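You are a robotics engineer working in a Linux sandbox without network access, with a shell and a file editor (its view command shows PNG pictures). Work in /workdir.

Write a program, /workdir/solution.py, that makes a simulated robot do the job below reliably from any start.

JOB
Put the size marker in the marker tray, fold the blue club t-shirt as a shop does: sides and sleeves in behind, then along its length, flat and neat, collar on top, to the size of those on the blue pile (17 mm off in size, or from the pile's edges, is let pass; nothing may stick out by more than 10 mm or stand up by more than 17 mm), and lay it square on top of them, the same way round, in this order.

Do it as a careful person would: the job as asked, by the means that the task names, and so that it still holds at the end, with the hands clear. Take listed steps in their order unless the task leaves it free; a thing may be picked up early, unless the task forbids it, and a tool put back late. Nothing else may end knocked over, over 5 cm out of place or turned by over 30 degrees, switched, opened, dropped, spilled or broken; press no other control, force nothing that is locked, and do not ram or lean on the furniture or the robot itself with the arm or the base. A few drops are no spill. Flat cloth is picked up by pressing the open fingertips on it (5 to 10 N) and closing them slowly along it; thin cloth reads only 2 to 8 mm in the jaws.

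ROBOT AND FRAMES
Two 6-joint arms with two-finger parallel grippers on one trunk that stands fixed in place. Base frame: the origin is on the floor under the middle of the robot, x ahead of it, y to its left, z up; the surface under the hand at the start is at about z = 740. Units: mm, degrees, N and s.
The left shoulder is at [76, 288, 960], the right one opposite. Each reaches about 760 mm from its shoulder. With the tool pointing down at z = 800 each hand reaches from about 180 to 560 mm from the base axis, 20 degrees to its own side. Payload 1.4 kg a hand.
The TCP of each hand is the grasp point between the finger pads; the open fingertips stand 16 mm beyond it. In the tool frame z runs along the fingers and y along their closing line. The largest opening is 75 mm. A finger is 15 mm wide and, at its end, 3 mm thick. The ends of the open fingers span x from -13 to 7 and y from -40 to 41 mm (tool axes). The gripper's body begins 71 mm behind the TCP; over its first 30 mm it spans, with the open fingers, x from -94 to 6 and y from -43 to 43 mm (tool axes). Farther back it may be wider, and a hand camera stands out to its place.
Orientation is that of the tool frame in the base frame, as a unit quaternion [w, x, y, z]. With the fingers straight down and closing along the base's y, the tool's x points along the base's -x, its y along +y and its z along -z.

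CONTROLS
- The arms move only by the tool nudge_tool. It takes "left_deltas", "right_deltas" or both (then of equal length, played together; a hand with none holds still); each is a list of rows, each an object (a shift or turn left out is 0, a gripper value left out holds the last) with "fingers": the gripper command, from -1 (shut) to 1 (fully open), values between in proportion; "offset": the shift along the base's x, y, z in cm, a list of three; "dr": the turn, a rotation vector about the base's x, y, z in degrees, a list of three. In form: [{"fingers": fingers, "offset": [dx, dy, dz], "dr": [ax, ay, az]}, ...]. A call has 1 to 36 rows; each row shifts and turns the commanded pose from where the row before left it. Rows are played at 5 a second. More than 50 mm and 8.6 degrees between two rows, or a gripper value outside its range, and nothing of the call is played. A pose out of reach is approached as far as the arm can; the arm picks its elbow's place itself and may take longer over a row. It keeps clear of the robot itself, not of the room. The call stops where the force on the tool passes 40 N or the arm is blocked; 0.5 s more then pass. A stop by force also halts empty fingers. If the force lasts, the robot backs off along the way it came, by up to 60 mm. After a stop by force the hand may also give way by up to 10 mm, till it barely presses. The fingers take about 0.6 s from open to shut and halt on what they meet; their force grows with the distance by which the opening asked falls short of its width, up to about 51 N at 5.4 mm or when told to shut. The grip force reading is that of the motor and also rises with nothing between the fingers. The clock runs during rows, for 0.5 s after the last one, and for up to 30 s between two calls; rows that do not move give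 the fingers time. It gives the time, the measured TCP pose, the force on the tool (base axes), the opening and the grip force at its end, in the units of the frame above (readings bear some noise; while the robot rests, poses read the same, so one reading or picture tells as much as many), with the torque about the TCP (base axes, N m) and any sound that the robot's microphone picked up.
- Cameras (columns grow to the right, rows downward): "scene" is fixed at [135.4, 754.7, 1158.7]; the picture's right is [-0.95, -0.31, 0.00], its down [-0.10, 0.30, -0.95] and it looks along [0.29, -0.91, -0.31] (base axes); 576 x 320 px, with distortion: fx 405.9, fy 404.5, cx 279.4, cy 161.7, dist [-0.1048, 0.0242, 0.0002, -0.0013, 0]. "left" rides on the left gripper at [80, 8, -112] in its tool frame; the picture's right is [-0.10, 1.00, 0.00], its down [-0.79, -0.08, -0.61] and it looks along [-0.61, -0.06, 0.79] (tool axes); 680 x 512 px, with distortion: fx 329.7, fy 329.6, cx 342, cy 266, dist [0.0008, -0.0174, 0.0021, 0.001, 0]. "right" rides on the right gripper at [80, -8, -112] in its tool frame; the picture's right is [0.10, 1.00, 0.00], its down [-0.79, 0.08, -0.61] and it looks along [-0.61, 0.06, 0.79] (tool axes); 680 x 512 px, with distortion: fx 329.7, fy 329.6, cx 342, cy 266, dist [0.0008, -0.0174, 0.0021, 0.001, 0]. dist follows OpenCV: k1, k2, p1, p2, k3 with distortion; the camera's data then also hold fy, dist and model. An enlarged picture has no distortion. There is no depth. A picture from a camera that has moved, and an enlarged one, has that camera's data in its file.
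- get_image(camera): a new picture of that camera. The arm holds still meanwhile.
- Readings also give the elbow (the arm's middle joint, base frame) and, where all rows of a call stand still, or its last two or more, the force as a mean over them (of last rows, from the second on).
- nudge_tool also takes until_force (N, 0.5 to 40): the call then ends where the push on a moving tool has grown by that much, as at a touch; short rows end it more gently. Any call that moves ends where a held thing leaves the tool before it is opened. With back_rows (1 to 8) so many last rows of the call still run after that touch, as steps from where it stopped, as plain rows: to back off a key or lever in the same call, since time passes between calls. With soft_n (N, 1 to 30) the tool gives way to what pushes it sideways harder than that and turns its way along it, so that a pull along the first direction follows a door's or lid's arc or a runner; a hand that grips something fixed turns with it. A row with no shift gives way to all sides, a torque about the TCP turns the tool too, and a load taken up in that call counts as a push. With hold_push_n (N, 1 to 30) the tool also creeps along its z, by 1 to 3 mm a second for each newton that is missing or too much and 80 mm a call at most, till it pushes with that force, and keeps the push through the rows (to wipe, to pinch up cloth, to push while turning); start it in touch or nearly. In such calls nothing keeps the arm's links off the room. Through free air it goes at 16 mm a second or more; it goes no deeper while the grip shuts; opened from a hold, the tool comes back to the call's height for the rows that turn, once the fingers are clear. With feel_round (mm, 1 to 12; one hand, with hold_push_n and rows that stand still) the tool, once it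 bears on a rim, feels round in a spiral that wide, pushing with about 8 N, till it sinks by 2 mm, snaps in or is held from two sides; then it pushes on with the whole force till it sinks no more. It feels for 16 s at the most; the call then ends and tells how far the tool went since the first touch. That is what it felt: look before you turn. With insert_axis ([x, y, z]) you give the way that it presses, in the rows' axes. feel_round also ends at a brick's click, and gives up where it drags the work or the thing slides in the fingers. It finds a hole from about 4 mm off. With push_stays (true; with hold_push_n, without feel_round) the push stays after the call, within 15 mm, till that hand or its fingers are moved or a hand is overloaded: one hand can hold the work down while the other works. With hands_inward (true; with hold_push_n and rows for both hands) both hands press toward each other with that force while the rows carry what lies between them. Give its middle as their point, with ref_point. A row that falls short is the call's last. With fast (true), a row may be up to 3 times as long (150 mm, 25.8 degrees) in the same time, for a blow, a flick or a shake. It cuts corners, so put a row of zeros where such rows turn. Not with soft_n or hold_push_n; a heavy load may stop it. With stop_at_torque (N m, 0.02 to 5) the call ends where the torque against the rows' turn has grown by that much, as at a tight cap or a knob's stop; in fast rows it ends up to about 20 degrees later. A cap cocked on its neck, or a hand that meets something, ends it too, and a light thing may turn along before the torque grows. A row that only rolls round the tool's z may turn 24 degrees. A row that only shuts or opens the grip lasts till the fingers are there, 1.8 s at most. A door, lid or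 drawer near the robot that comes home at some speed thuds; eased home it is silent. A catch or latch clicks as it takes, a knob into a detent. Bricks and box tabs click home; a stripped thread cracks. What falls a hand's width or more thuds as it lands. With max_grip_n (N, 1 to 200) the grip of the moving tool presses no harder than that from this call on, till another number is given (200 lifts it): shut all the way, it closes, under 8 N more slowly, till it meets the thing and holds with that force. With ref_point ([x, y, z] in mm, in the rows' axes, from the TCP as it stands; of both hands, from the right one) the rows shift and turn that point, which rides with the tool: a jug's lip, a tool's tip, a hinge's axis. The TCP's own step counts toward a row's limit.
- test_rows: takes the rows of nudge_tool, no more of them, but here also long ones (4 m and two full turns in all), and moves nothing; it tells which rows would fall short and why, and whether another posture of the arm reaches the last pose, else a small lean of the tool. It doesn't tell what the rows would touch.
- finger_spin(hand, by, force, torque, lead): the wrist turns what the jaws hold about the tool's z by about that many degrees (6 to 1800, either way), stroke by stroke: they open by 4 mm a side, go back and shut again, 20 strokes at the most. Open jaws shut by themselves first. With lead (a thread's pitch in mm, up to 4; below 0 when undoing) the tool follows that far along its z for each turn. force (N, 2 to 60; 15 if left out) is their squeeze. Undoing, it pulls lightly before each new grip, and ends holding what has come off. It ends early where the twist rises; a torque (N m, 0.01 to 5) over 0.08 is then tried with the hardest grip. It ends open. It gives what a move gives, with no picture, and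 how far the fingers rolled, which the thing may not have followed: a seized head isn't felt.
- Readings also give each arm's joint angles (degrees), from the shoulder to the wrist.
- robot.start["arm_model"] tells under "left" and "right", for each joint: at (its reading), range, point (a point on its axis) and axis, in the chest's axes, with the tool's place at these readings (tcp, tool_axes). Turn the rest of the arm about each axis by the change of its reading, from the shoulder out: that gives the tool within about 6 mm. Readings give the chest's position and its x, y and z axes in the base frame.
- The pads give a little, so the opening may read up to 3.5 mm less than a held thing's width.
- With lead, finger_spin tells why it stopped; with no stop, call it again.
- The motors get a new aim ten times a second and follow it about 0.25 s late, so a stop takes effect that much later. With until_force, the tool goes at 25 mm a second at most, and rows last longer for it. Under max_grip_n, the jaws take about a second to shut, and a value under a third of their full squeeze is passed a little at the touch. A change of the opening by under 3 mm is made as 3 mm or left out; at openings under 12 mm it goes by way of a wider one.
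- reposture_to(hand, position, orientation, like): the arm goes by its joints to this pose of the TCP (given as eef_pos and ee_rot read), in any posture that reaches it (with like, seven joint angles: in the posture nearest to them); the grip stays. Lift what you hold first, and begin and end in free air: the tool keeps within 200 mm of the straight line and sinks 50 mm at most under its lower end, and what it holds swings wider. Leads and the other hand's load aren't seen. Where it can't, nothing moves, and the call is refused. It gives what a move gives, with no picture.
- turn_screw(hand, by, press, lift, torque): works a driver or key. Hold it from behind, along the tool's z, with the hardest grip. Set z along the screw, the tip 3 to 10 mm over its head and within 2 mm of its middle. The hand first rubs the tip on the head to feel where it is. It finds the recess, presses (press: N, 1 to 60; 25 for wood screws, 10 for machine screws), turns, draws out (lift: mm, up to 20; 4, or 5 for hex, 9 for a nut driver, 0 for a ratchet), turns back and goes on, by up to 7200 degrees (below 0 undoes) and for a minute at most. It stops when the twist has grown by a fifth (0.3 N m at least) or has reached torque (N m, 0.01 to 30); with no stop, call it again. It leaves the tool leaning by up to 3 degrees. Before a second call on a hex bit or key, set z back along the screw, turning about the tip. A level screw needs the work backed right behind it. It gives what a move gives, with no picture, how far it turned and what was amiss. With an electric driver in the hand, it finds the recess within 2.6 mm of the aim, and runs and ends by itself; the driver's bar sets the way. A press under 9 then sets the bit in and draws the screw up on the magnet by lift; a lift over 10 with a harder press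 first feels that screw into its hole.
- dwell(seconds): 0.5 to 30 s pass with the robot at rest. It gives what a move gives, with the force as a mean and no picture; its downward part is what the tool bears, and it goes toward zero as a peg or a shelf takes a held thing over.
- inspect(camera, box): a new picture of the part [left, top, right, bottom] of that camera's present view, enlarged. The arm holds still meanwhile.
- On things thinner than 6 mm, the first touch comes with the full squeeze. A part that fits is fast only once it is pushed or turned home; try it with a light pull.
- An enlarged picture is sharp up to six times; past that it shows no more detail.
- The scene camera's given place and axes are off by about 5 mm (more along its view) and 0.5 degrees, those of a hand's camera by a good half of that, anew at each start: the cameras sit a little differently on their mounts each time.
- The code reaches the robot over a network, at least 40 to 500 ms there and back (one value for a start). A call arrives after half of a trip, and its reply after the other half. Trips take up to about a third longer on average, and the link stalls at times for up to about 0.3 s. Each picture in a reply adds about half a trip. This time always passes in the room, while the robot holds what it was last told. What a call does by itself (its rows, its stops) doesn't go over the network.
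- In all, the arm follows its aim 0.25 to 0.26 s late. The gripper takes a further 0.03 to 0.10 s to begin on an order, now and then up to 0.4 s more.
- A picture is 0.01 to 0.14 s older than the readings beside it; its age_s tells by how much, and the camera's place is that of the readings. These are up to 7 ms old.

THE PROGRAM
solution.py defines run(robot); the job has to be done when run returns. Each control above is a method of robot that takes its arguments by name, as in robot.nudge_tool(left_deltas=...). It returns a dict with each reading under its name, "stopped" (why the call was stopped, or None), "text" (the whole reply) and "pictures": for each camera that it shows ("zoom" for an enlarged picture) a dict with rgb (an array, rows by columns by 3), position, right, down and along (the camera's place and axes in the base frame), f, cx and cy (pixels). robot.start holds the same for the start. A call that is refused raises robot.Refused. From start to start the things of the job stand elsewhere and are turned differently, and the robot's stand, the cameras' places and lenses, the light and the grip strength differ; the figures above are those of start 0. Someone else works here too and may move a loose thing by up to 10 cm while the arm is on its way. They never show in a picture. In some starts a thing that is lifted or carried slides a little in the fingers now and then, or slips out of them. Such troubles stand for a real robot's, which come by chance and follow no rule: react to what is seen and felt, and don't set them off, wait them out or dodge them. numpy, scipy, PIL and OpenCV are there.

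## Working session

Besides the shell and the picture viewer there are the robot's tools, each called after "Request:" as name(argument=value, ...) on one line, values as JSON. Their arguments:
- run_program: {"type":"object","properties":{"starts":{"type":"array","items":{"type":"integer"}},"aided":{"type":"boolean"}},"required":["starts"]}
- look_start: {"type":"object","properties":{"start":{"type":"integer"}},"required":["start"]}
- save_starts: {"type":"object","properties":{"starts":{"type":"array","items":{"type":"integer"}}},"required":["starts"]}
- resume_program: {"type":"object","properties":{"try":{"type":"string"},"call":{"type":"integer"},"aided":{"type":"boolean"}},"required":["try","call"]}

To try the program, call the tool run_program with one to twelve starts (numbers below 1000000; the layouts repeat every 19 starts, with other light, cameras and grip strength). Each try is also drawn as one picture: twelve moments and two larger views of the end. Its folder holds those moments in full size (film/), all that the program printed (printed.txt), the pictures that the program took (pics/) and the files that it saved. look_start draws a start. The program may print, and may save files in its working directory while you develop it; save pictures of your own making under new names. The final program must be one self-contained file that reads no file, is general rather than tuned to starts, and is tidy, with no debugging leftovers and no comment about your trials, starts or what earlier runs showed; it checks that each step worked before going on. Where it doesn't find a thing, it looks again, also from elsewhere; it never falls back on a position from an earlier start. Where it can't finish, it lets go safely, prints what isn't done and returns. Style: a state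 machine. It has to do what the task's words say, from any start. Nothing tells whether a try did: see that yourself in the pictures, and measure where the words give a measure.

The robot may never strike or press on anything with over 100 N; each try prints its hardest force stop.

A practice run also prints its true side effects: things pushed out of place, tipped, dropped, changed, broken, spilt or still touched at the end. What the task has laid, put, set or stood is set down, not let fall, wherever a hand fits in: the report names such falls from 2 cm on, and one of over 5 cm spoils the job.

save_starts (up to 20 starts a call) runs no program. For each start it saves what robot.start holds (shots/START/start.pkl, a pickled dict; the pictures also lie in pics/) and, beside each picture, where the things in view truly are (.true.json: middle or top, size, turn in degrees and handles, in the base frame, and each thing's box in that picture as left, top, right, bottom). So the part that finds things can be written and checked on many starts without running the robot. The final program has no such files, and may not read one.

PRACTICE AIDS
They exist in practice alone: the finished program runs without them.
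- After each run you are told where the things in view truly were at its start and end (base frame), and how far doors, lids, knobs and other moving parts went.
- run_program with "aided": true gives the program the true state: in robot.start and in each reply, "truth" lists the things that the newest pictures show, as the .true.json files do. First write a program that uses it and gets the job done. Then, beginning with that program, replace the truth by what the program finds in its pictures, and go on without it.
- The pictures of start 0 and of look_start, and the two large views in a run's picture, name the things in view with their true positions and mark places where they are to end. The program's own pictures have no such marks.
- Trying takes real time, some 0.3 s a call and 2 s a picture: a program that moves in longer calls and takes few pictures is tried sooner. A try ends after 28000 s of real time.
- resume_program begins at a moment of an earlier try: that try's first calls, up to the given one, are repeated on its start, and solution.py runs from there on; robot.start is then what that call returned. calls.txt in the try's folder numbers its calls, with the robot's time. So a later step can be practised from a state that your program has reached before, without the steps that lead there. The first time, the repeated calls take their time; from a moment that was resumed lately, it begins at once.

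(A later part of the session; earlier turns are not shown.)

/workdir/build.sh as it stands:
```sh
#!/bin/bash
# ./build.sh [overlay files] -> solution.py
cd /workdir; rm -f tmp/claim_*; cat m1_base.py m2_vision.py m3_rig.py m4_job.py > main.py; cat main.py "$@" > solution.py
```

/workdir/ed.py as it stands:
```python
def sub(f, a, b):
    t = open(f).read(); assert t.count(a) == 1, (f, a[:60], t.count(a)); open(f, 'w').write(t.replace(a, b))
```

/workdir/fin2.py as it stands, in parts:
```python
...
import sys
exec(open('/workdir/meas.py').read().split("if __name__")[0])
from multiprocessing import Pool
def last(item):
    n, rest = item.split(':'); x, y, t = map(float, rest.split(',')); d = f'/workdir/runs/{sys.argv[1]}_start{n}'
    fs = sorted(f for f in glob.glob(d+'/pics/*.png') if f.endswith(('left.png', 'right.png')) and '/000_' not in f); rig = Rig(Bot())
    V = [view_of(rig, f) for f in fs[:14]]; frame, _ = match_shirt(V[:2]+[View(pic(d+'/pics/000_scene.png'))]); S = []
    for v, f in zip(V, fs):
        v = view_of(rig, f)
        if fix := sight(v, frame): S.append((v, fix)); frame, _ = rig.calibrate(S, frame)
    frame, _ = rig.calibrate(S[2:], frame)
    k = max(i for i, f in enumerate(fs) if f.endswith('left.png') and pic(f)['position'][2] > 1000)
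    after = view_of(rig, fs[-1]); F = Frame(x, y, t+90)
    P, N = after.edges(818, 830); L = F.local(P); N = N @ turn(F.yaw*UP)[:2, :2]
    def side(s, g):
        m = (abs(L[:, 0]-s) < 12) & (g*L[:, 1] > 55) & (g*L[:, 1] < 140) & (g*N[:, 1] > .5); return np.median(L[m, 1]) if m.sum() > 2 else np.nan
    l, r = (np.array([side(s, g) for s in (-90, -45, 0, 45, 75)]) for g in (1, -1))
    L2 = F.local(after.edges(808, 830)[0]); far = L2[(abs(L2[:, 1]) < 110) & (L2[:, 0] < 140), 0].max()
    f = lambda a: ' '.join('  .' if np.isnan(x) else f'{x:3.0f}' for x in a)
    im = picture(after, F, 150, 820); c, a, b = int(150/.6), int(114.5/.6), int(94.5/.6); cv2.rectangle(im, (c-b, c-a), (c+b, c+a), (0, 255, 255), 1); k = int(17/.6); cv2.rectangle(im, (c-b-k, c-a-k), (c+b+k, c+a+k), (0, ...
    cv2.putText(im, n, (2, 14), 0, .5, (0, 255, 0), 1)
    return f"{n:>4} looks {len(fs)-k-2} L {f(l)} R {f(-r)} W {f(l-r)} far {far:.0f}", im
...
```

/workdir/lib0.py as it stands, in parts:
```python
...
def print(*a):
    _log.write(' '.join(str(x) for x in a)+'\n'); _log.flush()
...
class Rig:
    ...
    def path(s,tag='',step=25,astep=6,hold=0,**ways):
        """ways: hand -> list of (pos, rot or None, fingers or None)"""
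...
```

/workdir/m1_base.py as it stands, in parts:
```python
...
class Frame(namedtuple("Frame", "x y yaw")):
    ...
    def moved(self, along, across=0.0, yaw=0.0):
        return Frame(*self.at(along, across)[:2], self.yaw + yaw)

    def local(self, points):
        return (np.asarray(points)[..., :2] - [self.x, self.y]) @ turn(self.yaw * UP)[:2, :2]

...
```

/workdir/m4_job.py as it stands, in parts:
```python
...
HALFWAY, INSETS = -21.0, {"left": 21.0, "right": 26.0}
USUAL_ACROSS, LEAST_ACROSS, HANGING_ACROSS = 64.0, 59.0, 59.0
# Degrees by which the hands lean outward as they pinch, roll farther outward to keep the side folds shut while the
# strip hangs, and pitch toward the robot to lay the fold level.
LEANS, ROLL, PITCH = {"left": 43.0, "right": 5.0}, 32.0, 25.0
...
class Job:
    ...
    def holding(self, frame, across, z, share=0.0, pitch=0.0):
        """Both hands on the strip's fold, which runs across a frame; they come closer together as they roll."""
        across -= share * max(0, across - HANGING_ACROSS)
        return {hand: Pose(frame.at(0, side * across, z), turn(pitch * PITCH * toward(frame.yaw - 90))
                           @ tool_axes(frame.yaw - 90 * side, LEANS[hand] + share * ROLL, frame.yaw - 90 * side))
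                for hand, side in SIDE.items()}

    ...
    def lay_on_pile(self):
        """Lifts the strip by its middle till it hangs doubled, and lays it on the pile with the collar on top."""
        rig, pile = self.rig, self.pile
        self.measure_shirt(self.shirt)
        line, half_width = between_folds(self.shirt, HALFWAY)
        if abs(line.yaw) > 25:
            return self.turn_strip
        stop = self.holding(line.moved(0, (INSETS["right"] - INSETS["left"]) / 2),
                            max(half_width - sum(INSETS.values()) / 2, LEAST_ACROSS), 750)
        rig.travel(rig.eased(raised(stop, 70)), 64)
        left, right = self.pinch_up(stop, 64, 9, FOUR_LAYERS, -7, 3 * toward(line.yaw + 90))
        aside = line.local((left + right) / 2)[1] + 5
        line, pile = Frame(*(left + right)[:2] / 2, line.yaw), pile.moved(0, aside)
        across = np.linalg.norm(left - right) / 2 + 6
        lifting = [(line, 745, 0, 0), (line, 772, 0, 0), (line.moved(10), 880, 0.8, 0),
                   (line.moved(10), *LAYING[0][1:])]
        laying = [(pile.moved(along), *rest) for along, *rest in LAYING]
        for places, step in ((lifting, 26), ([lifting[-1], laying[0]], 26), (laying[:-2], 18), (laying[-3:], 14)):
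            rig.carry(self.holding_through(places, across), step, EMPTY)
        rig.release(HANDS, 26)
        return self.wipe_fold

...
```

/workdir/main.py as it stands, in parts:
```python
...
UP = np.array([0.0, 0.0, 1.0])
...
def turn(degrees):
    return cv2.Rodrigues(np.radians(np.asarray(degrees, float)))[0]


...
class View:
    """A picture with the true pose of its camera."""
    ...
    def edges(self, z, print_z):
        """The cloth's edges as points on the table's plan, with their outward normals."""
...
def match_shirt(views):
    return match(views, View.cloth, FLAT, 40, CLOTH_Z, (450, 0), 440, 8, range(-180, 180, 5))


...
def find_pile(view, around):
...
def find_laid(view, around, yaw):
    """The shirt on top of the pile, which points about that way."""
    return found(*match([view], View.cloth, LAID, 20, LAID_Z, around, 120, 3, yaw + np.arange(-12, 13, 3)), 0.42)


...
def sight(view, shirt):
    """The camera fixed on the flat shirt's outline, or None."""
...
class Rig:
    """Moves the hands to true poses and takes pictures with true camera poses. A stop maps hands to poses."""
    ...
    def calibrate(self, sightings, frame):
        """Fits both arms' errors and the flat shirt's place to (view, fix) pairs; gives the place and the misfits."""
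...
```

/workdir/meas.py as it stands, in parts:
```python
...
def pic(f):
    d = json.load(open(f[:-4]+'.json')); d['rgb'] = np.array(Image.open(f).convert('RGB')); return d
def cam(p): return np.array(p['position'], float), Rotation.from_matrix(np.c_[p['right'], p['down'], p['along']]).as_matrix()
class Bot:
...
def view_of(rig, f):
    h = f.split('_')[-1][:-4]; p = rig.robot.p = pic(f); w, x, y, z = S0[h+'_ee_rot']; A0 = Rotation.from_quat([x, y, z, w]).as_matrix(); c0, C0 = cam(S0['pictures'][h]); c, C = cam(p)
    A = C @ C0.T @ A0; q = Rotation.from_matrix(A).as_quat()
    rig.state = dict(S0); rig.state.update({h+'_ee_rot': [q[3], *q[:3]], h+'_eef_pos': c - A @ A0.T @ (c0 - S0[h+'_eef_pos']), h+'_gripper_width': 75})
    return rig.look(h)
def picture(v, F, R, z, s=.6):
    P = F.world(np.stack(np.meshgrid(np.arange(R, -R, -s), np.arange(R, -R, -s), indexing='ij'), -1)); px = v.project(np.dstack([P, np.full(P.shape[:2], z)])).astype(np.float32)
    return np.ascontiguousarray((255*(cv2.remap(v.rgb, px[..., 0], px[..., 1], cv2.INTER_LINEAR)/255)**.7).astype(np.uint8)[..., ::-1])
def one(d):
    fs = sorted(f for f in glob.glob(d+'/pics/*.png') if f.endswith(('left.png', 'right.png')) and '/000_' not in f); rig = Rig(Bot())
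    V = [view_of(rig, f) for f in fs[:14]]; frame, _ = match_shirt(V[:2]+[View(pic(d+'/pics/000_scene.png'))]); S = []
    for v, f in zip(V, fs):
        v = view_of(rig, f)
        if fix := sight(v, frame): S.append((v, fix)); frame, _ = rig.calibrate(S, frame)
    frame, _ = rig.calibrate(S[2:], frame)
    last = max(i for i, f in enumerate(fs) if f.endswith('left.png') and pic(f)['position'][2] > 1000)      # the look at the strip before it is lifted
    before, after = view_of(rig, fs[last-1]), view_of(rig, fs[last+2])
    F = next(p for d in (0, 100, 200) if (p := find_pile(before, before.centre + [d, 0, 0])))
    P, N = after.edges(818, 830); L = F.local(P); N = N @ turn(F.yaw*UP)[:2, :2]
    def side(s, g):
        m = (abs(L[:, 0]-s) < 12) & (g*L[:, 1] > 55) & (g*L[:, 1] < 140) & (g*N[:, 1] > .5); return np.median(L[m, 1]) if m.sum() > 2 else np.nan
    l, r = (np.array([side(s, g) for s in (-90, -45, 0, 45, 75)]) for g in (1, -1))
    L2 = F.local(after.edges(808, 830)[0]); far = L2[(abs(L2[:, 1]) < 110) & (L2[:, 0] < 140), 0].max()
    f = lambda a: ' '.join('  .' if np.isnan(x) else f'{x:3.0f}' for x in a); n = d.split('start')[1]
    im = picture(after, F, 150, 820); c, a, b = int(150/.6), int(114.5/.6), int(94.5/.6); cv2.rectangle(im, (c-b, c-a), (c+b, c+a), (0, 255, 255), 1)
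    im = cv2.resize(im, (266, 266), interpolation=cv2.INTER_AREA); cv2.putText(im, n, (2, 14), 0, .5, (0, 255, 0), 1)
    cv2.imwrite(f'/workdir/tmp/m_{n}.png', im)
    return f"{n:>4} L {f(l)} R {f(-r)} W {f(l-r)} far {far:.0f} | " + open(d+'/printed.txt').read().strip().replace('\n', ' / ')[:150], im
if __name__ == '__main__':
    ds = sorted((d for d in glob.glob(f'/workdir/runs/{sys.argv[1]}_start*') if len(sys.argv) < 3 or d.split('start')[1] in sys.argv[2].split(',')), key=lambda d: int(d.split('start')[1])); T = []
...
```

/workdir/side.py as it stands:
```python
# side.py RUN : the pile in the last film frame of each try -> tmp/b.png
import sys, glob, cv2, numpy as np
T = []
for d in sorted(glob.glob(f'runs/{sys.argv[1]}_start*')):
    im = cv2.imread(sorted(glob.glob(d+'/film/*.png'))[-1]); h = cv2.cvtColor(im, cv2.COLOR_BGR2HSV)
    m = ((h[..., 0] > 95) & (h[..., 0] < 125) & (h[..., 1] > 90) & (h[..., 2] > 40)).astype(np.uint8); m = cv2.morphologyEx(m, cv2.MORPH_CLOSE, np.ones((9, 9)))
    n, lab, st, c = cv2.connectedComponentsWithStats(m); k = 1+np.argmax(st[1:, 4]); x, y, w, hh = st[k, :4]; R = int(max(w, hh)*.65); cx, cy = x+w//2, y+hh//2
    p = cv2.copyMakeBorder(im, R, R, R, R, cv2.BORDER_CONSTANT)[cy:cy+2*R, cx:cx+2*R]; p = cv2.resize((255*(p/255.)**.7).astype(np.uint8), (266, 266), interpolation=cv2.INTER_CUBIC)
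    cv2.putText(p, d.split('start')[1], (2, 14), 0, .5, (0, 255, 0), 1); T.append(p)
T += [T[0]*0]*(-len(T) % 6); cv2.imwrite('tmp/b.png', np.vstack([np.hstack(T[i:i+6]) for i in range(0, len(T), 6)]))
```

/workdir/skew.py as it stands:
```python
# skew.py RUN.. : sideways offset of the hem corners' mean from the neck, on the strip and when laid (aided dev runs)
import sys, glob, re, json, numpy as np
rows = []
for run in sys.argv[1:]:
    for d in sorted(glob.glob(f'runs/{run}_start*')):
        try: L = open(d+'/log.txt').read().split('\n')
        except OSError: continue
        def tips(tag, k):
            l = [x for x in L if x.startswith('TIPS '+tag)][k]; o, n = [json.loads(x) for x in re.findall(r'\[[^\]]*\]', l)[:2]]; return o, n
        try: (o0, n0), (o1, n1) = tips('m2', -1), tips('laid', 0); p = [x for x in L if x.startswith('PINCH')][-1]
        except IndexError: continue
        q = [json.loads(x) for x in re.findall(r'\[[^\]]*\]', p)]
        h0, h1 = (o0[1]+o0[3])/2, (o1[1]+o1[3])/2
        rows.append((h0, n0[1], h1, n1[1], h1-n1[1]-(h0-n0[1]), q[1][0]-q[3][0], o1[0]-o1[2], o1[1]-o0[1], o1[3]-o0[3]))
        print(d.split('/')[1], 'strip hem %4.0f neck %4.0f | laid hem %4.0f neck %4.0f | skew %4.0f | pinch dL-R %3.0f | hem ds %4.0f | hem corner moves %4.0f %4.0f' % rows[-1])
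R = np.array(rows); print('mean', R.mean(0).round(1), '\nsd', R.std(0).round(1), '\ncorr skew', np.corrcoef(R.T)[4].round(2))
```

```bash
cd /workdir && python3 - <<'E'
from ed import sub
sub('m4_job.py', """USUAL_ACROSS, LEAST_ACROSS, HANGING_ACROSS = 64.0, 59.0, 59.0
""", """USUAL_ACROSS, LEAST_ACROSS, HANGING_ACROSS = 64.0, 59.0, 59.0
FOLD_TURN = -2.0  # degrees off square at which they pinch, so that the two halves come to lie in line
""")
sub('m4_job.py', """            return self.turn_strip
        stop = self.holding(line.moved(0, (INSETS["right"] - INSETS["left"]) / 2),""", """            return self.turn_strip
        line = line.moved(0, 0, FOLD_TURN)
        stop = self.holding(line.moved(0, (INSETS["right"] - INSETS["left"]) / 2),""")
sub('m4_job.py', "aside = line.local((left + right) / 2)[1] + 5", "aside = line.local((left + right) / 2)[1] + 3")
E
./build.sh && cp solution.py keep/solution_095.py && grep -n "def moved" -A4 m1_base.py && timeout 200 python3 -W ignore dry.py 3,8 2>&1 | cut -c1-200; awk 'length>120' solution.py | wc -l
```

```text
101:    def moved(self, along, across=0.0, yaw=0.0):
102-        return Frame(*self.at(along, across)[:2], self.yaw + yaw)
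103-
104-    def local(self, points):
105-        return (np.asarray(points)[..., :2] - [self.x, self.y]) @ turn(self.yaw * UP)[:2, :2]
Done.
== 3 calls 95 rows 976 cpu 6 room 1 ({'withdraw': 1}, array([0., 0.]))
Done.
== 8 calls 116 rows 1157 cpu 12 room 2 ({'lay_on_pile': 27, 'withdraw': 0}, array([  0., 210.])) return_pile[ 19.  -1. 235.  74. 127.  77.]
0
```

Request:
run_program(starts=[310,311,312,313,314,315,316,317,318,319,320,321], aided=false)

```text
start 310: the program ran to its end; ended at 415 s after 202 calls; force stops 0; side effects: none; picture: runs/095_start310/film.png
truly, at the start (base frame, mm): size marker middle [256.0, -283.0, 812.0], turned -97.0 degrees; tray top [505.0, -275.0, 744.0], turned -90.0 degrees; blue club t-shirt middle [464.0, 171.0, 742.0], its own corners (two of the hem, then the upper outer ends) [[187.0, 241.0, 742.0], [309.0, -69.0, 742.0], [663.0, -22.0, 743.0], [478.0, 448.0, 743.0]], the middle of its top edge [653.0, 245.0, 742.0], 100% lying open; folded club t-shirt middle [301.0, -289.0, 792.0], turned -97.0 degrees; folded club t-shirt middle [307.0, -290.0, 771.0], turned -96.0 degrees; folded club t-shirt middle [301.0, -297.0, 750.0], turned -98.0 degrees; marker tray middle [505.0, -275.0, 748.0], turned -90.0 degrees
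truly, at the end (base frame, mm): size marker middle [508.0, -273.0, 754.0], turned 179.0 degrees; tray top [505.0, -275.0, 744.0], turned -90.0 degrees; blue club t-shirt middle [296.0, -295.0, 816.0], its own corners (two of the hem, then the upper outer ends) [[399.0, -259.0, 804.0], [393.0, -366.0, 814.0], [344.0, -237.0, 816.0], [330.0, -268.0, 819.0]], the middle of its top edge [410.0, -310.0, 805.0], 27% lying open; folded club t-shirt middle [308.0, -292.0, 792.0], turned -96.0 degrees; folded club t-shirt middle [313.0, -298.0, 771.0], turned -96.0 degrees; folded club t-shirt middle [307.0, -297.0, 750.0], turned -98.0 degrees; marker tray middle [505.0, -275.0, 748.0], turned -90.0 degrees
Done.

start 311: the program ran to its end; ended at 301 s after 145 calls; force stops 0; side effects: none; picture: runs/095_start311/film.png
truly, at the start (base frame, mm): size marker middle [295.0, -206.0, 812.0], turned -95.0 degrees; tray top [555.0, -325.0, 744.0], turned -90.0 degrees; blue club t-shirt middle [477.0, 132.0, 742.0], its own corners (two of the hem, then the upper outer ends) [[234.0, 281.0, 742.0], [259.0, -51.0, 742.0], [610.0, -111.0, 743.0], [573.0, 393.0, 743.0]], the middle of its top edge [679.0, 148.0, 742.0], 100% lying open; folded club t-shirt middle [340.0, -211.0, 792.0], turned -95.0 degrees; folded club t-shirt middle [346.0, -209.0, 771.0], turned -94.0 degrees; folded club t-shirt middle [340.0, -217.0, 750.0], turned -96.0 degrees; marker tray middle [555.0, -325.0, 748.0], turned -90.0 degrees
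truly, at the end (base frame, mm): size marker middle [558.0, -325.0, 754.0], turned 180.0 degrees; tray top [555.0, -325.0, 744.0], turned -90.0 degrees; blue club t-shirt middle [329.0, -211.0, 816.0], its own corners (two of the hem, then the upper outer ends) [[423.0, -193.0, 818.0], [409.0, -256.0, 810.0], [377.0, -161.0, 821.0], [386.0, -215.0, 807.0]], the middle of its top edge [448.0, -218.0, 804.0], 29% lying open; folded club t-shirt middle [341.0, -211.0, 792.0], turned -95.0 degrees; folded club t-shirt middle [346.0, -209.0, 771.0], turned -94.0 degrees; folded club t-shirt middle [340.0, -217.0, 750.0], turned -96.0 degrees; marker tray middle [555.0, -325.0, 748.0], turned -90.0 degrees
Done.

start 312: the program ran to its end; ended at 443 s after 200 calls; force stops 0; side effects: none; picture: runs/095_start312/film.png
truly, at the start (base frame, mm): size marker middle [279.0, -558.0, 812.0], turned -90.0 degrees; tray top [555.0, -525.0, 744.0], turned -90.0 degrees; blue club t-shirt middle [437.0, -112.0, 742.0], its own corners (two of the hem, then the upper outer ends) [[184.0, 19.0, 742.0], [232.0, -310.0, 742.0], [587.0, -345.0, 743.0], [514.0, 154.0, 743.0]], the middle of its top edge [638.0, -83.0, 742.0], 100% lying open; folded club t-shirt middle [324.0, -560.0, 792.0], turned -90.0 degrees; folded club t-shirt middle [332.0, -554.0, 771.0], turned -89.0 degrees; folded club t-shirt middle [324.0, -562.0, 750.0], turned -92.0 degrees; marker tray middle [555.0, -525.0, 748.0], turned -90.0 degrees
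truly, at the end (base frame, mm): size marker middle [555.0, -524.0, 754.0], turned 0.0 degrees; tray top [555.0, -525.0, 744.0], turned -90.0 degrees; blue club t-shirt middle [302.0, -557.0, 815.0], its own corners (two of the hem, then the upper outer ends) [[393.0, -476.0, 806.0], [381.0, -597.0, 815.0], [358.0, -506.0, 813.0], [369.0, -575.0, 821.0]], the middle of its top edge [419.0, -575.0, 804.0], 28% lying open; folded club t-shirt middle [311.0, -555.0, 792.0], turned -91.0 degrees; folded club t-shirt middle [319.0, -549.0, 771.0], turned -88.0 degrees; folded club t-shirt middle [314.0, -549.0, 750.0], turned -89.0 degrees
Done.

start 313: the program ran to its end; ended at 339 s after 155 calls; force stops 0; side effects: none; picture: runs/095_start313/film.png
truly, at the start (base frame, mm): size marker middle [297.0, -262.0, 812.0], turned -86.0 degrees; tray top [555.0, -325.0, 744.0], turned -90.0 degrees; blue club t-shirt middle [500.0, 104.0, 742.0], its own corners (two of the hem, then the upper outer ends) [[292.0, 299.0, 742.0], [249.0, -31.0, 742.0], [581.0, -161.0, 743.0], [647.0, 339.0, 743.0]], the middle of its top edge [701.0, 78.0, 742.0], 100% lying open; folded club t-shirt middle [342.0, -259.0, 792.0], turned -85.0 degrees; folded club t-shirt middle [349.0, -250.0, 771.0], turned -84.0 degrees; folded club t-shirt middle [344.0, -258.0, 750.0], turned -87.0 degrees; marker tray middle [555.0, -325.0, 748.0], turned -90.0 degrees
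truly, at the end (base frame, mm): size marker middle [559.0, -326.0, 754.0], turned 0.0 degrees; tray top [555.0, -325.0, 744.0], turned -90.0 degrees; blue club t-shirt middle [337.0, -262.0, 817.0], its own corners (two of the hem, then the upper outer ends) [[433.0, -222.0, 815.0], [417.0, -258.0, 822.0], [375.0, -205.0, 823.0], [402.0, -242.0, 809.0]], the middle of its top edge [453.0, -268.0, 804.0], 28% lying open; folded club t-shirt middle [343.0, -258.0, 792.0], turned -84.0 degrees; folded club t-shirt middle [350.0, -250.0, 771.0], turned -84.0 degrees; folded club t-shirt middle [345.0, -258.0, 750.0], turned -87.0 degrees; marker tray middle [555.0, -325.0, 748.0], turned -90.0 degrees
Done.

start 314: the program ran to its end; ended at 341 s after 157 calls; force stops 0; side effects: none; picture: runs/095_start314/film.png
truly, at the start (base frame, mm): size marker middle [303.0, -291.0, 812.0], turned -96.0 degrees; tray top [555.0, -325.0, 744.0], turned -90.0 degrees; blue club t-shirt middle [466.0, 72.0, 742.0], its own corners (two of the hem, then the upper outer ends) [[220.0, 215.0, 742.0], [252.0, -116.0, 742.0], [604.0, -169.0, 743.0], [556.0, 334.0, 743.0]], the middle of its top edge [668.0, 91.0, 742.0], 100% lying open; folded club t-shirt middle [348.0, -296.0, 792.0], turned -96.0 degrees; folded club t-shirt middle [354.0, -296.0, 771.0], turned -95.0 degrees; folded club t-shirt middle [347.0, -304.0, 750.0], turned -98.0 degrees; marker tray middle [555.0, -325.0, 748.0], turned -90.0 degrees
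truly, at the end (base frame, mm): size marker middle [560.0, -328.0, 754.0], turned -2.0 degrees; tray top [555.0, -325.0, 744.0], turned -90.0 degrees; blue club t-shirt middle [333.0, -299.0, 817.0], its own corners (two of the hem, then the upper outer ends) [[420.0, -296.0, 815.0], [404.0, -316.0, 817.0], [390.0, -256.0, 820.0], [393.0, -304.0, 813.0]], the middle of its top edge [452.0, -306.0, 804.0], 30% lying open; folded club t-shirt middle [343.0, -301.0, 792.0], turned -97.0 degrees; folded club t-shirt middle [349.0, -307.0, 771.0], turned -96.0 degrees; folded club t-shirt middle [343.0, -309.0, 750.0], turned -98.0 degrees; marker tray middle [555.0, -325.0, 748.0], turned -90.0 degrees
Done.

start 315: the program ran to its end; ended at 350 s after 160 calls; force stops 0; side effects: none; picture: runs/095_start315/film.png
truly, at the start (base frame, mm): size marker middle [300.0, -309.0, 812.0], turned -80.0 degrees; tray top [555.0, -325.0, 744.0], turned -90.0 degrees; blue club t-shirt middle [479.0, 115.0, 742.0], its own corners (two of the hem, then the upper outer ends) [[204.0, 192.0, 742.0], [319.0, -121.0, 742.0], [673.0, -83.0, 743.0], [500.0, 391.0, 743.0]], the middle of its top edge [669.0, 185.0, 742.0], 100% lying open; folded club t-shirt middle [345.0, -302.0, 792.0], turned -80.0 degrees; folded club t-shirt middle [351.0, -291.0, 771.0], turned -79.0 degrees; folded club t-shirt middle [347.0, -298.0, 750.0], turned -82.0 degrees; marker tray middle [555.0, -325.0, 748.0], turned -90.0 degrees
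truly, at the end (base frame, mm): size marker middle [561.0, -325.0, 754.0], turned 1.0 degrees; tray top [555.0, -325.0, 744.0], turned -90.0 degrees; blue club t-shirt middle [329.0, -308.0, 817.0], its own corners (two of the hem, then the upper outer ends) [[407.0, -246.0, 812.0], [405.0, -319.0, 808.0], [362.0, -245.0, 820.0], [390.0, -278.0, 808.0]], the middle of its top edge [453.0, -300.0, 804.0], 28% lying open; folded club t-shirt middle [347.0, -308.0, 792.0], turned -80.0 degrees; folded club t-shirt middle [353.0, -298.0, 771.0], turned -79.0 degrees; folded club t-shirt middle [348.0, -300.0, 750.0], turned -81.0 degrees; marker tray middle [555.0, -325.0, 748.0], turned -90.0 degrees
Done.

start 316: the program ran to its end; ended at 362 s after 168 calls; force stops 0; side effects: none; picture: runs/095_start316/film.png
truly, at the start (base frame, mm): size marker middle [303.0, -279.0, 812.0], turned -105.0 degrees; tray top [555.0, -325.0, 744.0], turned -90.0 degrees; blue club t-shirt middle [525.0, 110.0, 742.0], its own corners (two of the hem, then the upper outer ends) [[274.0, 245.0, 742.0], [317.0, -86.0, 742.0], [672.0, -126.0, 743.0], [606.0, 375.0, 743.0]], the middle of its top edge [726.0, 136.0, 742.0], 100% lying open; folded club t-shirt middle [346.0, -291.0, 792.0], turned -105.0 degrees; folded club t-shirt middle [352.0, -293.0, 771.0], turned -104.0 degrees; folded club t-shirt middle [344.0, -296.0, 750.0], turned -106.0 degrees; marker tray middle [555.0, -325.0, 748.0], turned -90.0 degrees
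truly, at the end (base frame, mm): size marker middle [558.0, -326.0, 754.0], turned -179.0 degrees; tray top [555.0, -325.0, 744.0], turned -90.0 degrees; blue club t-shirt middle [325.0, -294.0, 817.0], its own corners (two of the hem, then the upper outer ends) [[427.0, -283.0, 812.0], [399.0, -333.0, 804.0], [385.0, -249.0, 822.0], [385.0, -301.0, 809.0]], the middle of its top edge [437.0, -336.0, 804.0], 27% lying open; folded club t-shirt middle [335.0, -298.0, 792.0], turned -106.0 degrees; folded club t-shirt middle [340.0, -302.0, 771.0], turned -105.0 degrees; folded club t-shirt middle [334.0, -300.0, 750.0], turned -106.0 degrees; marker tray middle [555.0, -325.0, 748.0], turned -90.0 degrees
move_marker: the size marker is no longer where it was
Done.

start 317: the program ran to its end; ended at 342 s after 146 calls; force stops 0; side effects: none; picture: runs/095_start317/film.png
truly, at the start (base frame, mm): size marker middle [251.0, -256.0, 812.0], turned -90.0 degrees; tray top [505.0, -325.0, 744.0], turned -90.0 degrees; blue club t-shirt middle [451.0, 65.0, 742.0], its own corners (two of the hem, then the upper outer ends) [[208.0, 215.0, 742.0], [232.0, -117.0, 742.0], [583.0, -178.0, 743.0], [548.0, 325.0, 743.0]], the middle of its top edge [653.0, 80.0, 742.0], 100% lying open; folded club t-shirt middle [296.0, -257.0, 792.0], turned -90.0 degrees; folded club t-shirt middle [304.0, -251.0, 771.0], turned -89.0 degrees; folded club t-shirt middle [296.0, -260.0, 750.0], turned -91.0 degrees; marker tray middle [505.0, -325.0, 748.0], turned -90.0 degrees
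truly, at the end (base frame, mm): size marker middle [511.0, -326.0, 754.0], turned -180.0 degrees; tray top [505.0, -325.0, 744.0], turned -90.0 degrees; blue club t-shirt middle [286.0, -257.0, 817.0], its own corners (two of the hem, then the upper outer ends) [[380.0, -206.0, 823.0], [362.0, -266.0, 814.0], [326.0, -192.0, 824.0], [346.0, -240.0, 813.0]], the middle of its top edge [402.0, -267.0, 804.0], 27% lying open; folded club t-shirt middle [296.0, -257.0, 792.0], turned -90.0 degrees; folded club t-shirt middle [304.0, -251.0, 771.0], turned -89.0 degrees; folded club t-shirt middle [296.0, -260.0, 750.0], turned -91.0 degrees; marker tray middle [505.0, -325.0, 748.0], turned -90.0 degrees
Done.

start 318: the program ran to its end; ended at 473 s after 196 calls; force stops 0; side effects: none; picture: runs/095_start318/film.png
truly, at the start (base frame, mm): size marker middle [348.0, -388.0, 812.0], turned -96.0 degrees; tray top [605.0, -375.0, 744.0], turned -90.0 degrees; blue club t-shirt middle [530.0, 53.0, 742.0], its own corners (two of the hem, then the upper outer ends) [[273.0, 177.0, 742.0], [331.0, -151.0, 742.0], [686.0, -176.0, 743.0], [600.0, 321.0, 743.0]], the middle of its top edge [730.0, 88.0, 742.0], 100% lying open; folded club t-shirt middle [393.0, -393.0, 792.0], turned -96.0 degrees; folded club t-shirt middle [399.0, -393.0, 771.0], turned -95.0 degrees; folded club t-shirt middle [393.0, -400.0, 750.0], turned -97.0 degrees; marker tray middle [605.0, -375.0, 748.0], turned -90.0 degrees
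truly, at the end (base frame, mm): size marker middle [607.0, -377.0, 754.0], turned -2.0 degrees; tray top [605.0, -375.0, 744.0], turned -90.0 degrees; blue club t-shirt middle [361.0, -396.0, 816.0], its own corners (two of the hem, then the upper outer ends) [[466.0, -366.0, 810.0], [449.0, -467.0, 812.0], [399.0, -333.0, 821.0], [409.0, -402.0, 807.0]], the middle of its top edge [476.0, -400.0, 804.0], 27% lying open; folded club t-shirt middle [370.0, -399.0, 792.0], turned -97.0 degrees; folded club t-shirt middle [375.0, -401.0, 771.0], turned -94.0 degrees; folded club t-shirt middle [370.0, -400.0, 750.0], turned -95.0 degrees
Done.

start 319: the program ran to its end; ended at 358 s after 157 calls; force stops 0; side effects: none; picture: runs/095_start319/film.png
truly, at the start (base frame, mm): size marker middle [282.0, -316.0, 812.0], turned -88.0 degrees; tray top [555.0, -325.0, 744.0], turned -90.0 degrees; blue club t-shirt middle [506.0, 99.0, 742.0], its own corners (two of the hem, then the upper outer ends) [[246.0, 216.0, 742.0], [313.0, -110.0, 742.0], [669.0, -125.0, 743.0], [568.0, 369.0, 743.0]], the middle of its top edge [705.0, 140.0, 742.0], 100% lying open; folded club t-shirt middle [327.0, -315.0, 792.0], turned -88.0 degrees; folded club t-shirt middle [335.0, -307.0, 771.0], turned -86.0 degrees; folded club t-shirt middle [329.0, -316.0, 750.0], turned -89.0 degrees; marker tray middle [555.0, -325.0, 748.0], turned -90.0 degrees
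truly, at the end (base frame, mm): size marker middle [557.0, -327.0, 754.0], turned 0.0 degrees; tray top [555.0, -325.0, 744.0], turned -90.0 degrees; blue club t-shirt middle [310.0, -324.0, 817.0], its own corners (two of the hem, then the upper outer ends) [[378.0, -307.0, 821.0], [381.0, -307.0, 814.0], [358.0, -269.0, 825.0], [379.0, -303.0, 816.0]], the middle of its top edge [427.0, -336.0, 804.0], 27% lying open; folded club t-shirt middle [322.0, -322.0, 792.0], turned -88.0 degrees; folded club t-shirt middle [330.0, -318.0, 771.0], turned -87.0 degrees; folded club t-shirt middle [325.0, -319.0, 750.0], turned -88.0 degrees; marker tray middle [555.0, -325.0, 748.0], turned -90.0 degrees
Done.

start 320: the program ran to its end; ended at 317 s after 160 calls; force stops 0; side effects: none; picture: runs/095_start320/film.png
truly, at the start (base frame, mm): size marker middle [274.0, -232.0, 812.0], turned -90.0 degrees; tray top [555.0, -275.0, 744.0], turned -90.0 degrees; blue club t-shirt middle [478.0, 165.0, 742.0], its own corners (two of the hem, then the upper outer ends) [[245.0, 329.0, 742.0], [248.0, -4.0, 742.0], [595.0, -86.0, 743.0], [590.0, 418.0, 743.0]], the middle of its top edge [681.0, 167.0, 742.0], 100% lying open; folded club t-shirt middle [319.0, -234.0, 792.0], turned -90.0 degrees; folded club t-shirt middle [327.0, -228.0, 771.0], turned -89.0 degrees; folded club t-shirt middle [319.0, -237.0, 750.0], turned -92.0 degrees; marker tray middle [555.0, -275.0, 748.0], turned -90.0 degrees
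truly, at the end (base frame, mm): size marker middle [558.0, -275.0, 754.0], turned 180.0 degrees; tray top [555.0, -275.0, 744.0], turned -90.0 degrees; blue club t-shirt middle [312.0, -242.0, 817.0], its own corners (two of the hem, then the upper outer ends) [[403.0, -213.0, 818.0], [394.0, -278.0, 812.0], [355.0, -186.0, 820.0], [366.0, -240.0, 807.0]], the middle of its top edge [433.0, -258.0, 801.0], 28% lying open; folded club t-shirt middle [317.0, -243.0, 792.0], turned -92.0 degrees; folded club t-shirt middle [322.0, -240.0, 771.0], turned -91.0 degrees; folded club t-shirt middle [316.0, -241.0, 750.0], turned -92.0 degrees; marker tray middle [555.0, -275.0, 748.0], turned -90.0 degrees
Done.

start 321: the program ran to its end; ended at 310 s after 147 calls; force stops 0; side effects: none; picture: runs/095_start321/film.png
truly, at the start (base frame, mm): size marker middle [289.0, -290.0, 812.0], turned -82.0 degrees; tray top [555.0, -325.0, 744.0], turned -90.0 degrees; blue club t-shirt middle [470.0, 109.0, 742.0], its own corners (two of the hem, then the upper outer ends) [[211.0, 228.0, 742.0], [274.0, -98.0, 742.0], [631.0, -117.0, 743.0], [534.0, 378.0, 743.0]], the middle of its top edge [669.0, 148.0, 742.0], 100% lying open; folded club t-shirt middle [334.0, -285.0, 792.0], turned -82.0 degrees; folded club t-shirt middle [340.0, -274.0, 771.0], turned -81.0 degrees; folded club t-shirt middle [336.0, -282.0, 750.0], turned -84.0 degrees; marker tray middle [555.0, -325.0, 748.0], turned -90.0 degrees
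truly, at the end (base frame, mm): size marker middle [559.0, -326.0, 754.0], turned 0.0 degrees; tray top [555.0, -325.0, 744.0], turned -90.0 degrees; blue club t-shirt middle [320.0, -296.0, 817.0], its own corners (two of the hem, then the upper outer ends) [[410.0, -236.0, 811.0], [410.0, -324.0, 826.0], [366.0, -251.0, 816.0], [382.0, -283.0, 808.0]], the middle of its top edge [437.0, -294.0, 804.0], 27% lying open; folded club t-shirt middle [334.0, -285.0, 792.0], turned -82.0 degrees; folded club t-shirt middle [341.0, -274.0, 771.0], turned -81.0 degrees; folded club t-shirt middle [336.0, -282.0, 750.0], turned -84.0 degrees; marker tray middle [555.0, -325.0, 748.0], turned -90.0 degrees
Done.
```

```bash
cd /workdir && python3 -W ignore meas.py 095 | cut -c1-100 && cp tmp/a.png tmp/a095.png && python3 -W ignore fin.py 095 "310:308,-292,-96 311:341,-211,-95 312:311,-555,-91 313:343,-258,-84 314:343,-301,-97 315:347,-308,-80 316:335,-298,-106 317:296,-257,-90 318:370,-399,-97 319:322,-322,-88 320:317,-243,-92 321:334,-285,-82" && python3 side.py 095 && python3 -c "
import cv2, numpy as np
cv2.imwrite('/workdir/tmp/c.png', np.vstack([cv2.imread('/workdir/tmp/a095.png'), cv2.imread('/workdir/tmp/a.png')]))"
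```

```text
 310 L  86  91  95  97  96 R  95  97 102  95  90 W 181 188 197 192 186 far 129 | Done.
 311 L  91  92  94  95  94 R  94  94  94  95  94 W 185 186 188 190 188 far 119 | Done.
 312 L  86  88  94 104 104 R  87  90  94 100 100 W 173 177 188 203 204 far 121 | Done.
 313 L  88  86  86  88  86 R  90  92  97 102 105 W 178 177 182 190 191 far 123 | Done.
 314 L  90  96  98  99 101 R  91  92  95  90  90 W 181 188 194 189 191 far 115 | Done.
 315 L  85  84  85  88  87 R  87  89  89  88  88 W 172 174 174 176 175 far 123 | Done.
 316 L  90  91  94  97  95 R  90  91  94  91  86 W 179 182 189 188 181 far 123 | move_marker: the si
 317 L  84  83  85  89  86 R  90  88  88  87  88 W 175 171 173 176 174 far 122 | Done.
 318 L  88  93  97 100  96 R  97 101 105  96  80 W 185 194 202 195 177 far 126 | Done.
 319 L  87  85  86  88  87 R  86  88  92  97  99 W 173 173 178 185 186 far 119 | Done.
 320 L  91  92  92  94  91 R  91  89  92  92  91 W 181 182 185 186 181 far 125 | Done.
 321 L  88  84  86  86  80 R  90  93  96 101   . W 178 176 182 187   . far 117 | Done.
 310 looks 4 L  78  82  87  90  91 R  95  96  98  98  98 W 174 178 184 188 189 far 125
 311 looks 1 L  91  90  92  94  93 R  95  95  95  95  96 W 185 185 187 190 189 far 127
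 312 looks 4 L   . 105 108 106  98 R   .   .   .   .   . W   .   .   .   .   . far 114
 313 looks 2 L  84  82  83  85  83 R  93  95  99 104 104 W 177 177 182 188 188 far 118
 314 looks 2 L  91  94  98  99 104 R  94  91  89  87  88 W 185 185 187 186 192 far 115
 315 looks 2 L  84  83  85  87  85 R  89  91  90  89  90 W 173 174 175 176 175 far 108
 316 looks 2 L  89  90  93  97  97 R   .  86  84  85  84 W   . 176 177 182 181 far 125
 317 looks 1 L  82  81  84  88  85 R  92  89  88  87  88 W 175 171 173 176 174 far 119
 318 looks 4 L  74  77  83  89  89 R  98  97  93  91  91 W 172 175 176 180 180 far 126
 319 looks 2 L  83  80  82  84  84 R  90  92  95 100 101 W 172 172 176 184 185 far 112
 320 looks 2 L  92  96  97  99  98 R   .  86  83  85  85 W   . 182 180 183 182 far 137
 321 looks 1 L  90  88  91  91  84 R  88  89  92  96   . W 177 178 183 187   . far 107
```

View /workdir/tmp/c.png

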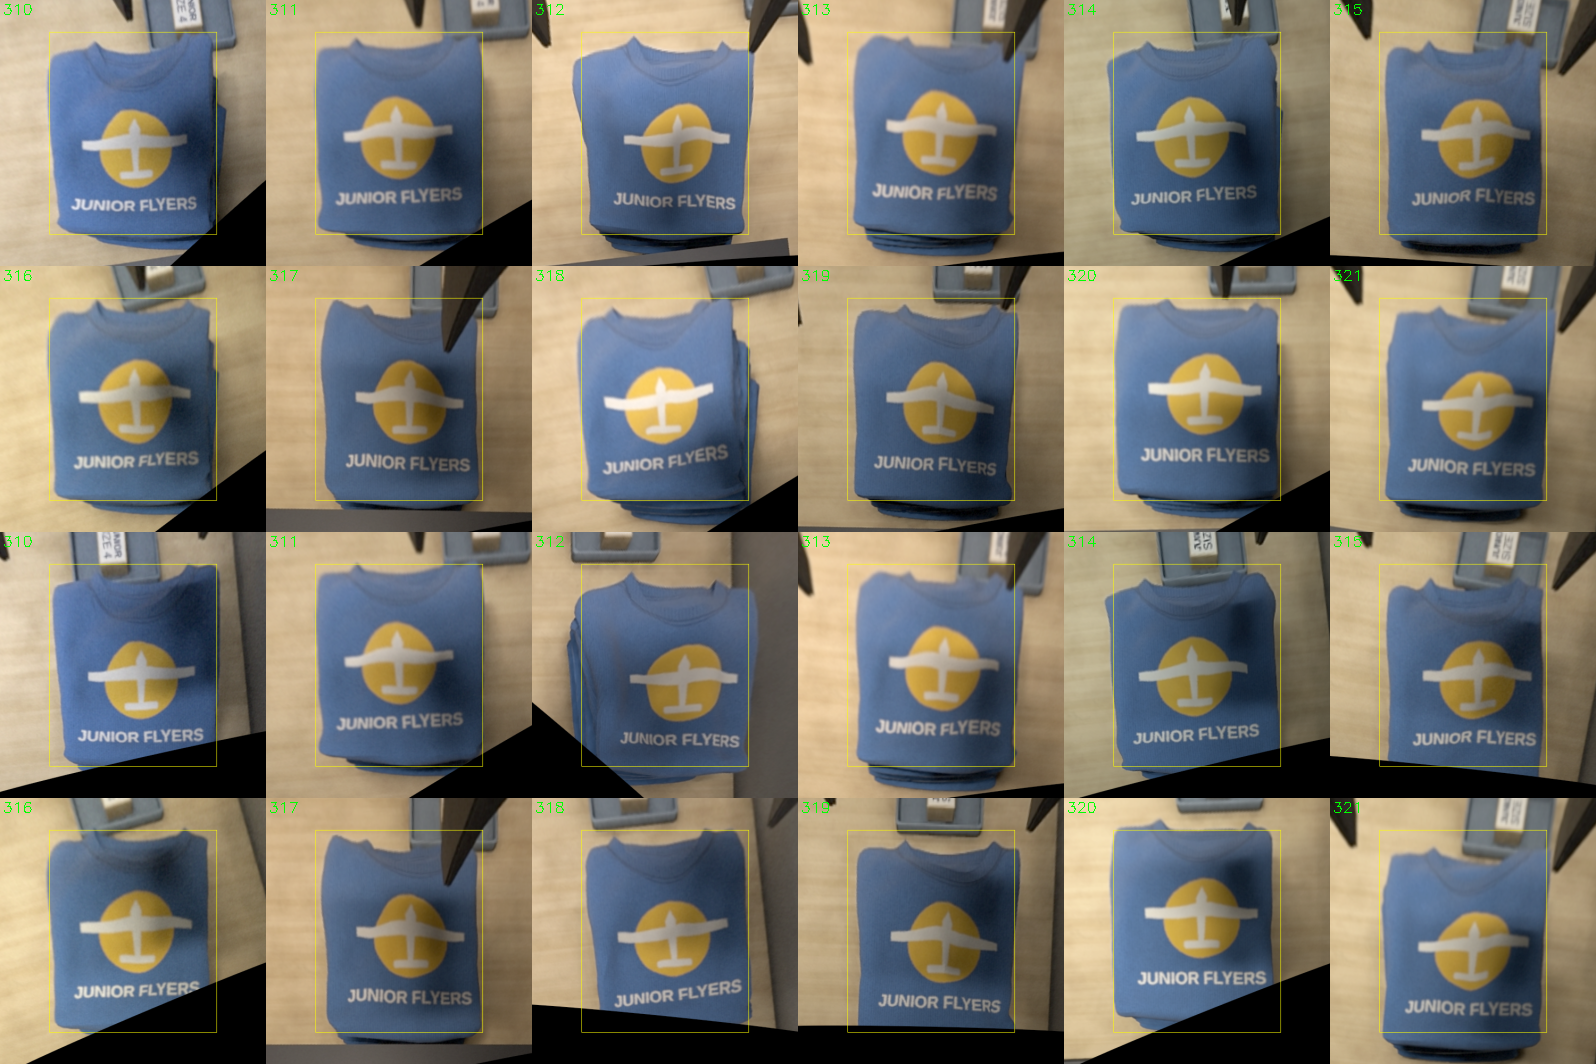

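```bash
cd /workdir && cat > looks.py <<'E'
# looks.py RUN n,n : every look at the laid shirt, rectified -> tmp/a.png
import sys
exec(open('/workdir/meas.py').read().split("if __name__")[0])
rows = []
for n in sys.argv[2].split(','):
    d = f'/workdir/runs/{sys.argv[1]}_start{n}'
    fs = sorted(f for f in glob.glob(d+'/pics/*.png') if f.endswith(('left.png', 'right.png')) and '/000_' not in f); rig = Rig(Bot())
    V = [view_of(rig, f) for f in fs[:14]]; frame, _ = match_shirt(V[:2]+[View(pic(d+'/pics/000_scene.png'))]); S = []
    for v, f in zip(V, fs):
        v = view_of(rig, f)
        if fix := sight(v, frame): S.append((v, fix)); frame, _ = rig.calibrate(S, frame)
    frame, _ = rig.calibrate(S[2:], frame)
    last = max(i for i, f in enumerate(fs) if f.endswith('left.png') and pic(f)['position'][2] > 1000); before = view_of(rig, fs[last-1])
    F = next(p for k in (0, 100, 200) if (p := find_pile(before, before.centre + [k, 0, 0]))); T = []
    for f in fs[last+2:last+6]:
        v = view_of(rig, f); G = F if f != fs[-1] else find_laid(v, F.moved(0, -150), F.yaw) or F
        P, N = v.edges(818, 830); L = G.local(P); N = N @ turn(G.yaw*UP)[:2, :2]
        def side(s, g):
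            m = (abs(L[:, 0]-s) < 12) & (g*L[:, 1] > 55) & (g*L[:, 1] < 140) & (g*N[:, 1] > .5); return np.median(L[m, 1]) if m.sum() > 2 else np.nan
        l, r = (np.array([side(s, g) for s in (-90, -45, 0, 45, 75)]) for g in (1, -1)); print(n, os.path.basename(f), 'camera at', G.local(v.centre).round(), 'L', l.round(), 'R', -r.round(), 'W', (l-r).round())
        im = picture(v, G, 150, 820); c, a, b = int(150/.6), int(114.5/.6), int(94.5/.6); cv2.rectangle(im, (c-b, c-a), (c+b, c+a), (0, 255, 255), 1); T.append(im[20:-20, 50:-50])
    rows.append(np.hstack(T + [T[0]*0]*(4-len(T))))
cv2.imwrite('/workdir/tmp/a.png', np.vstack(rows))
E
python3 -W ignore looks.py 095 312,318
```

```text
312 209_right.png camera at [-226.   -4.] L [ 86.  88.  94. 104. 104.] R [ 87.  90.  94. 100. 100.] W [173. 177. 188. 203. 204.]
312 219_right.png camera at [-240.    6.] L [ 86.  87.  92. 103. 101.] R [87. 90. 95. nan nan] W [173. 177. 187.  nan  nan]
312 229_right.png camera at [-239.    8.] L [ 86.  86.  90. 100.  99.] R [ 87.  90.  96. 102.  nan] W [173. 177. 186. 202.  nan]
312 239_right.png camera at [-171.  200.] L [ nan 126. 126. 126. 118.] R [nan nan nan nan nan] W [nan nan nan nan nan]
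318 208_right.png camera at [-245. -111.] L [ 88.  93.  97. 100.  96.] R [ 97. 101. 105.  96.  80.] W [185. 194. 202. 195. 177.]
318 218_right.png camera at [-247. -107.] L [ 89.  95. 100. 105. 102.] R [ 96. 100. 104.  91.  75.] W [186. 195. 204. 196. 177.]
318 227_right.png camera at [-245. -110.] L [90. 92. 95. 96. 93.] R [ 97. 101. 105. 100.  84.] W [187. 193. 200. 197. 177.]
318 236_right.png camera at [-164.   42.] L [nan 87. 87. 89. 87.] R [84. 87. 88. 91. 94.] W [ nan 175. 175. 181. 180.]
```

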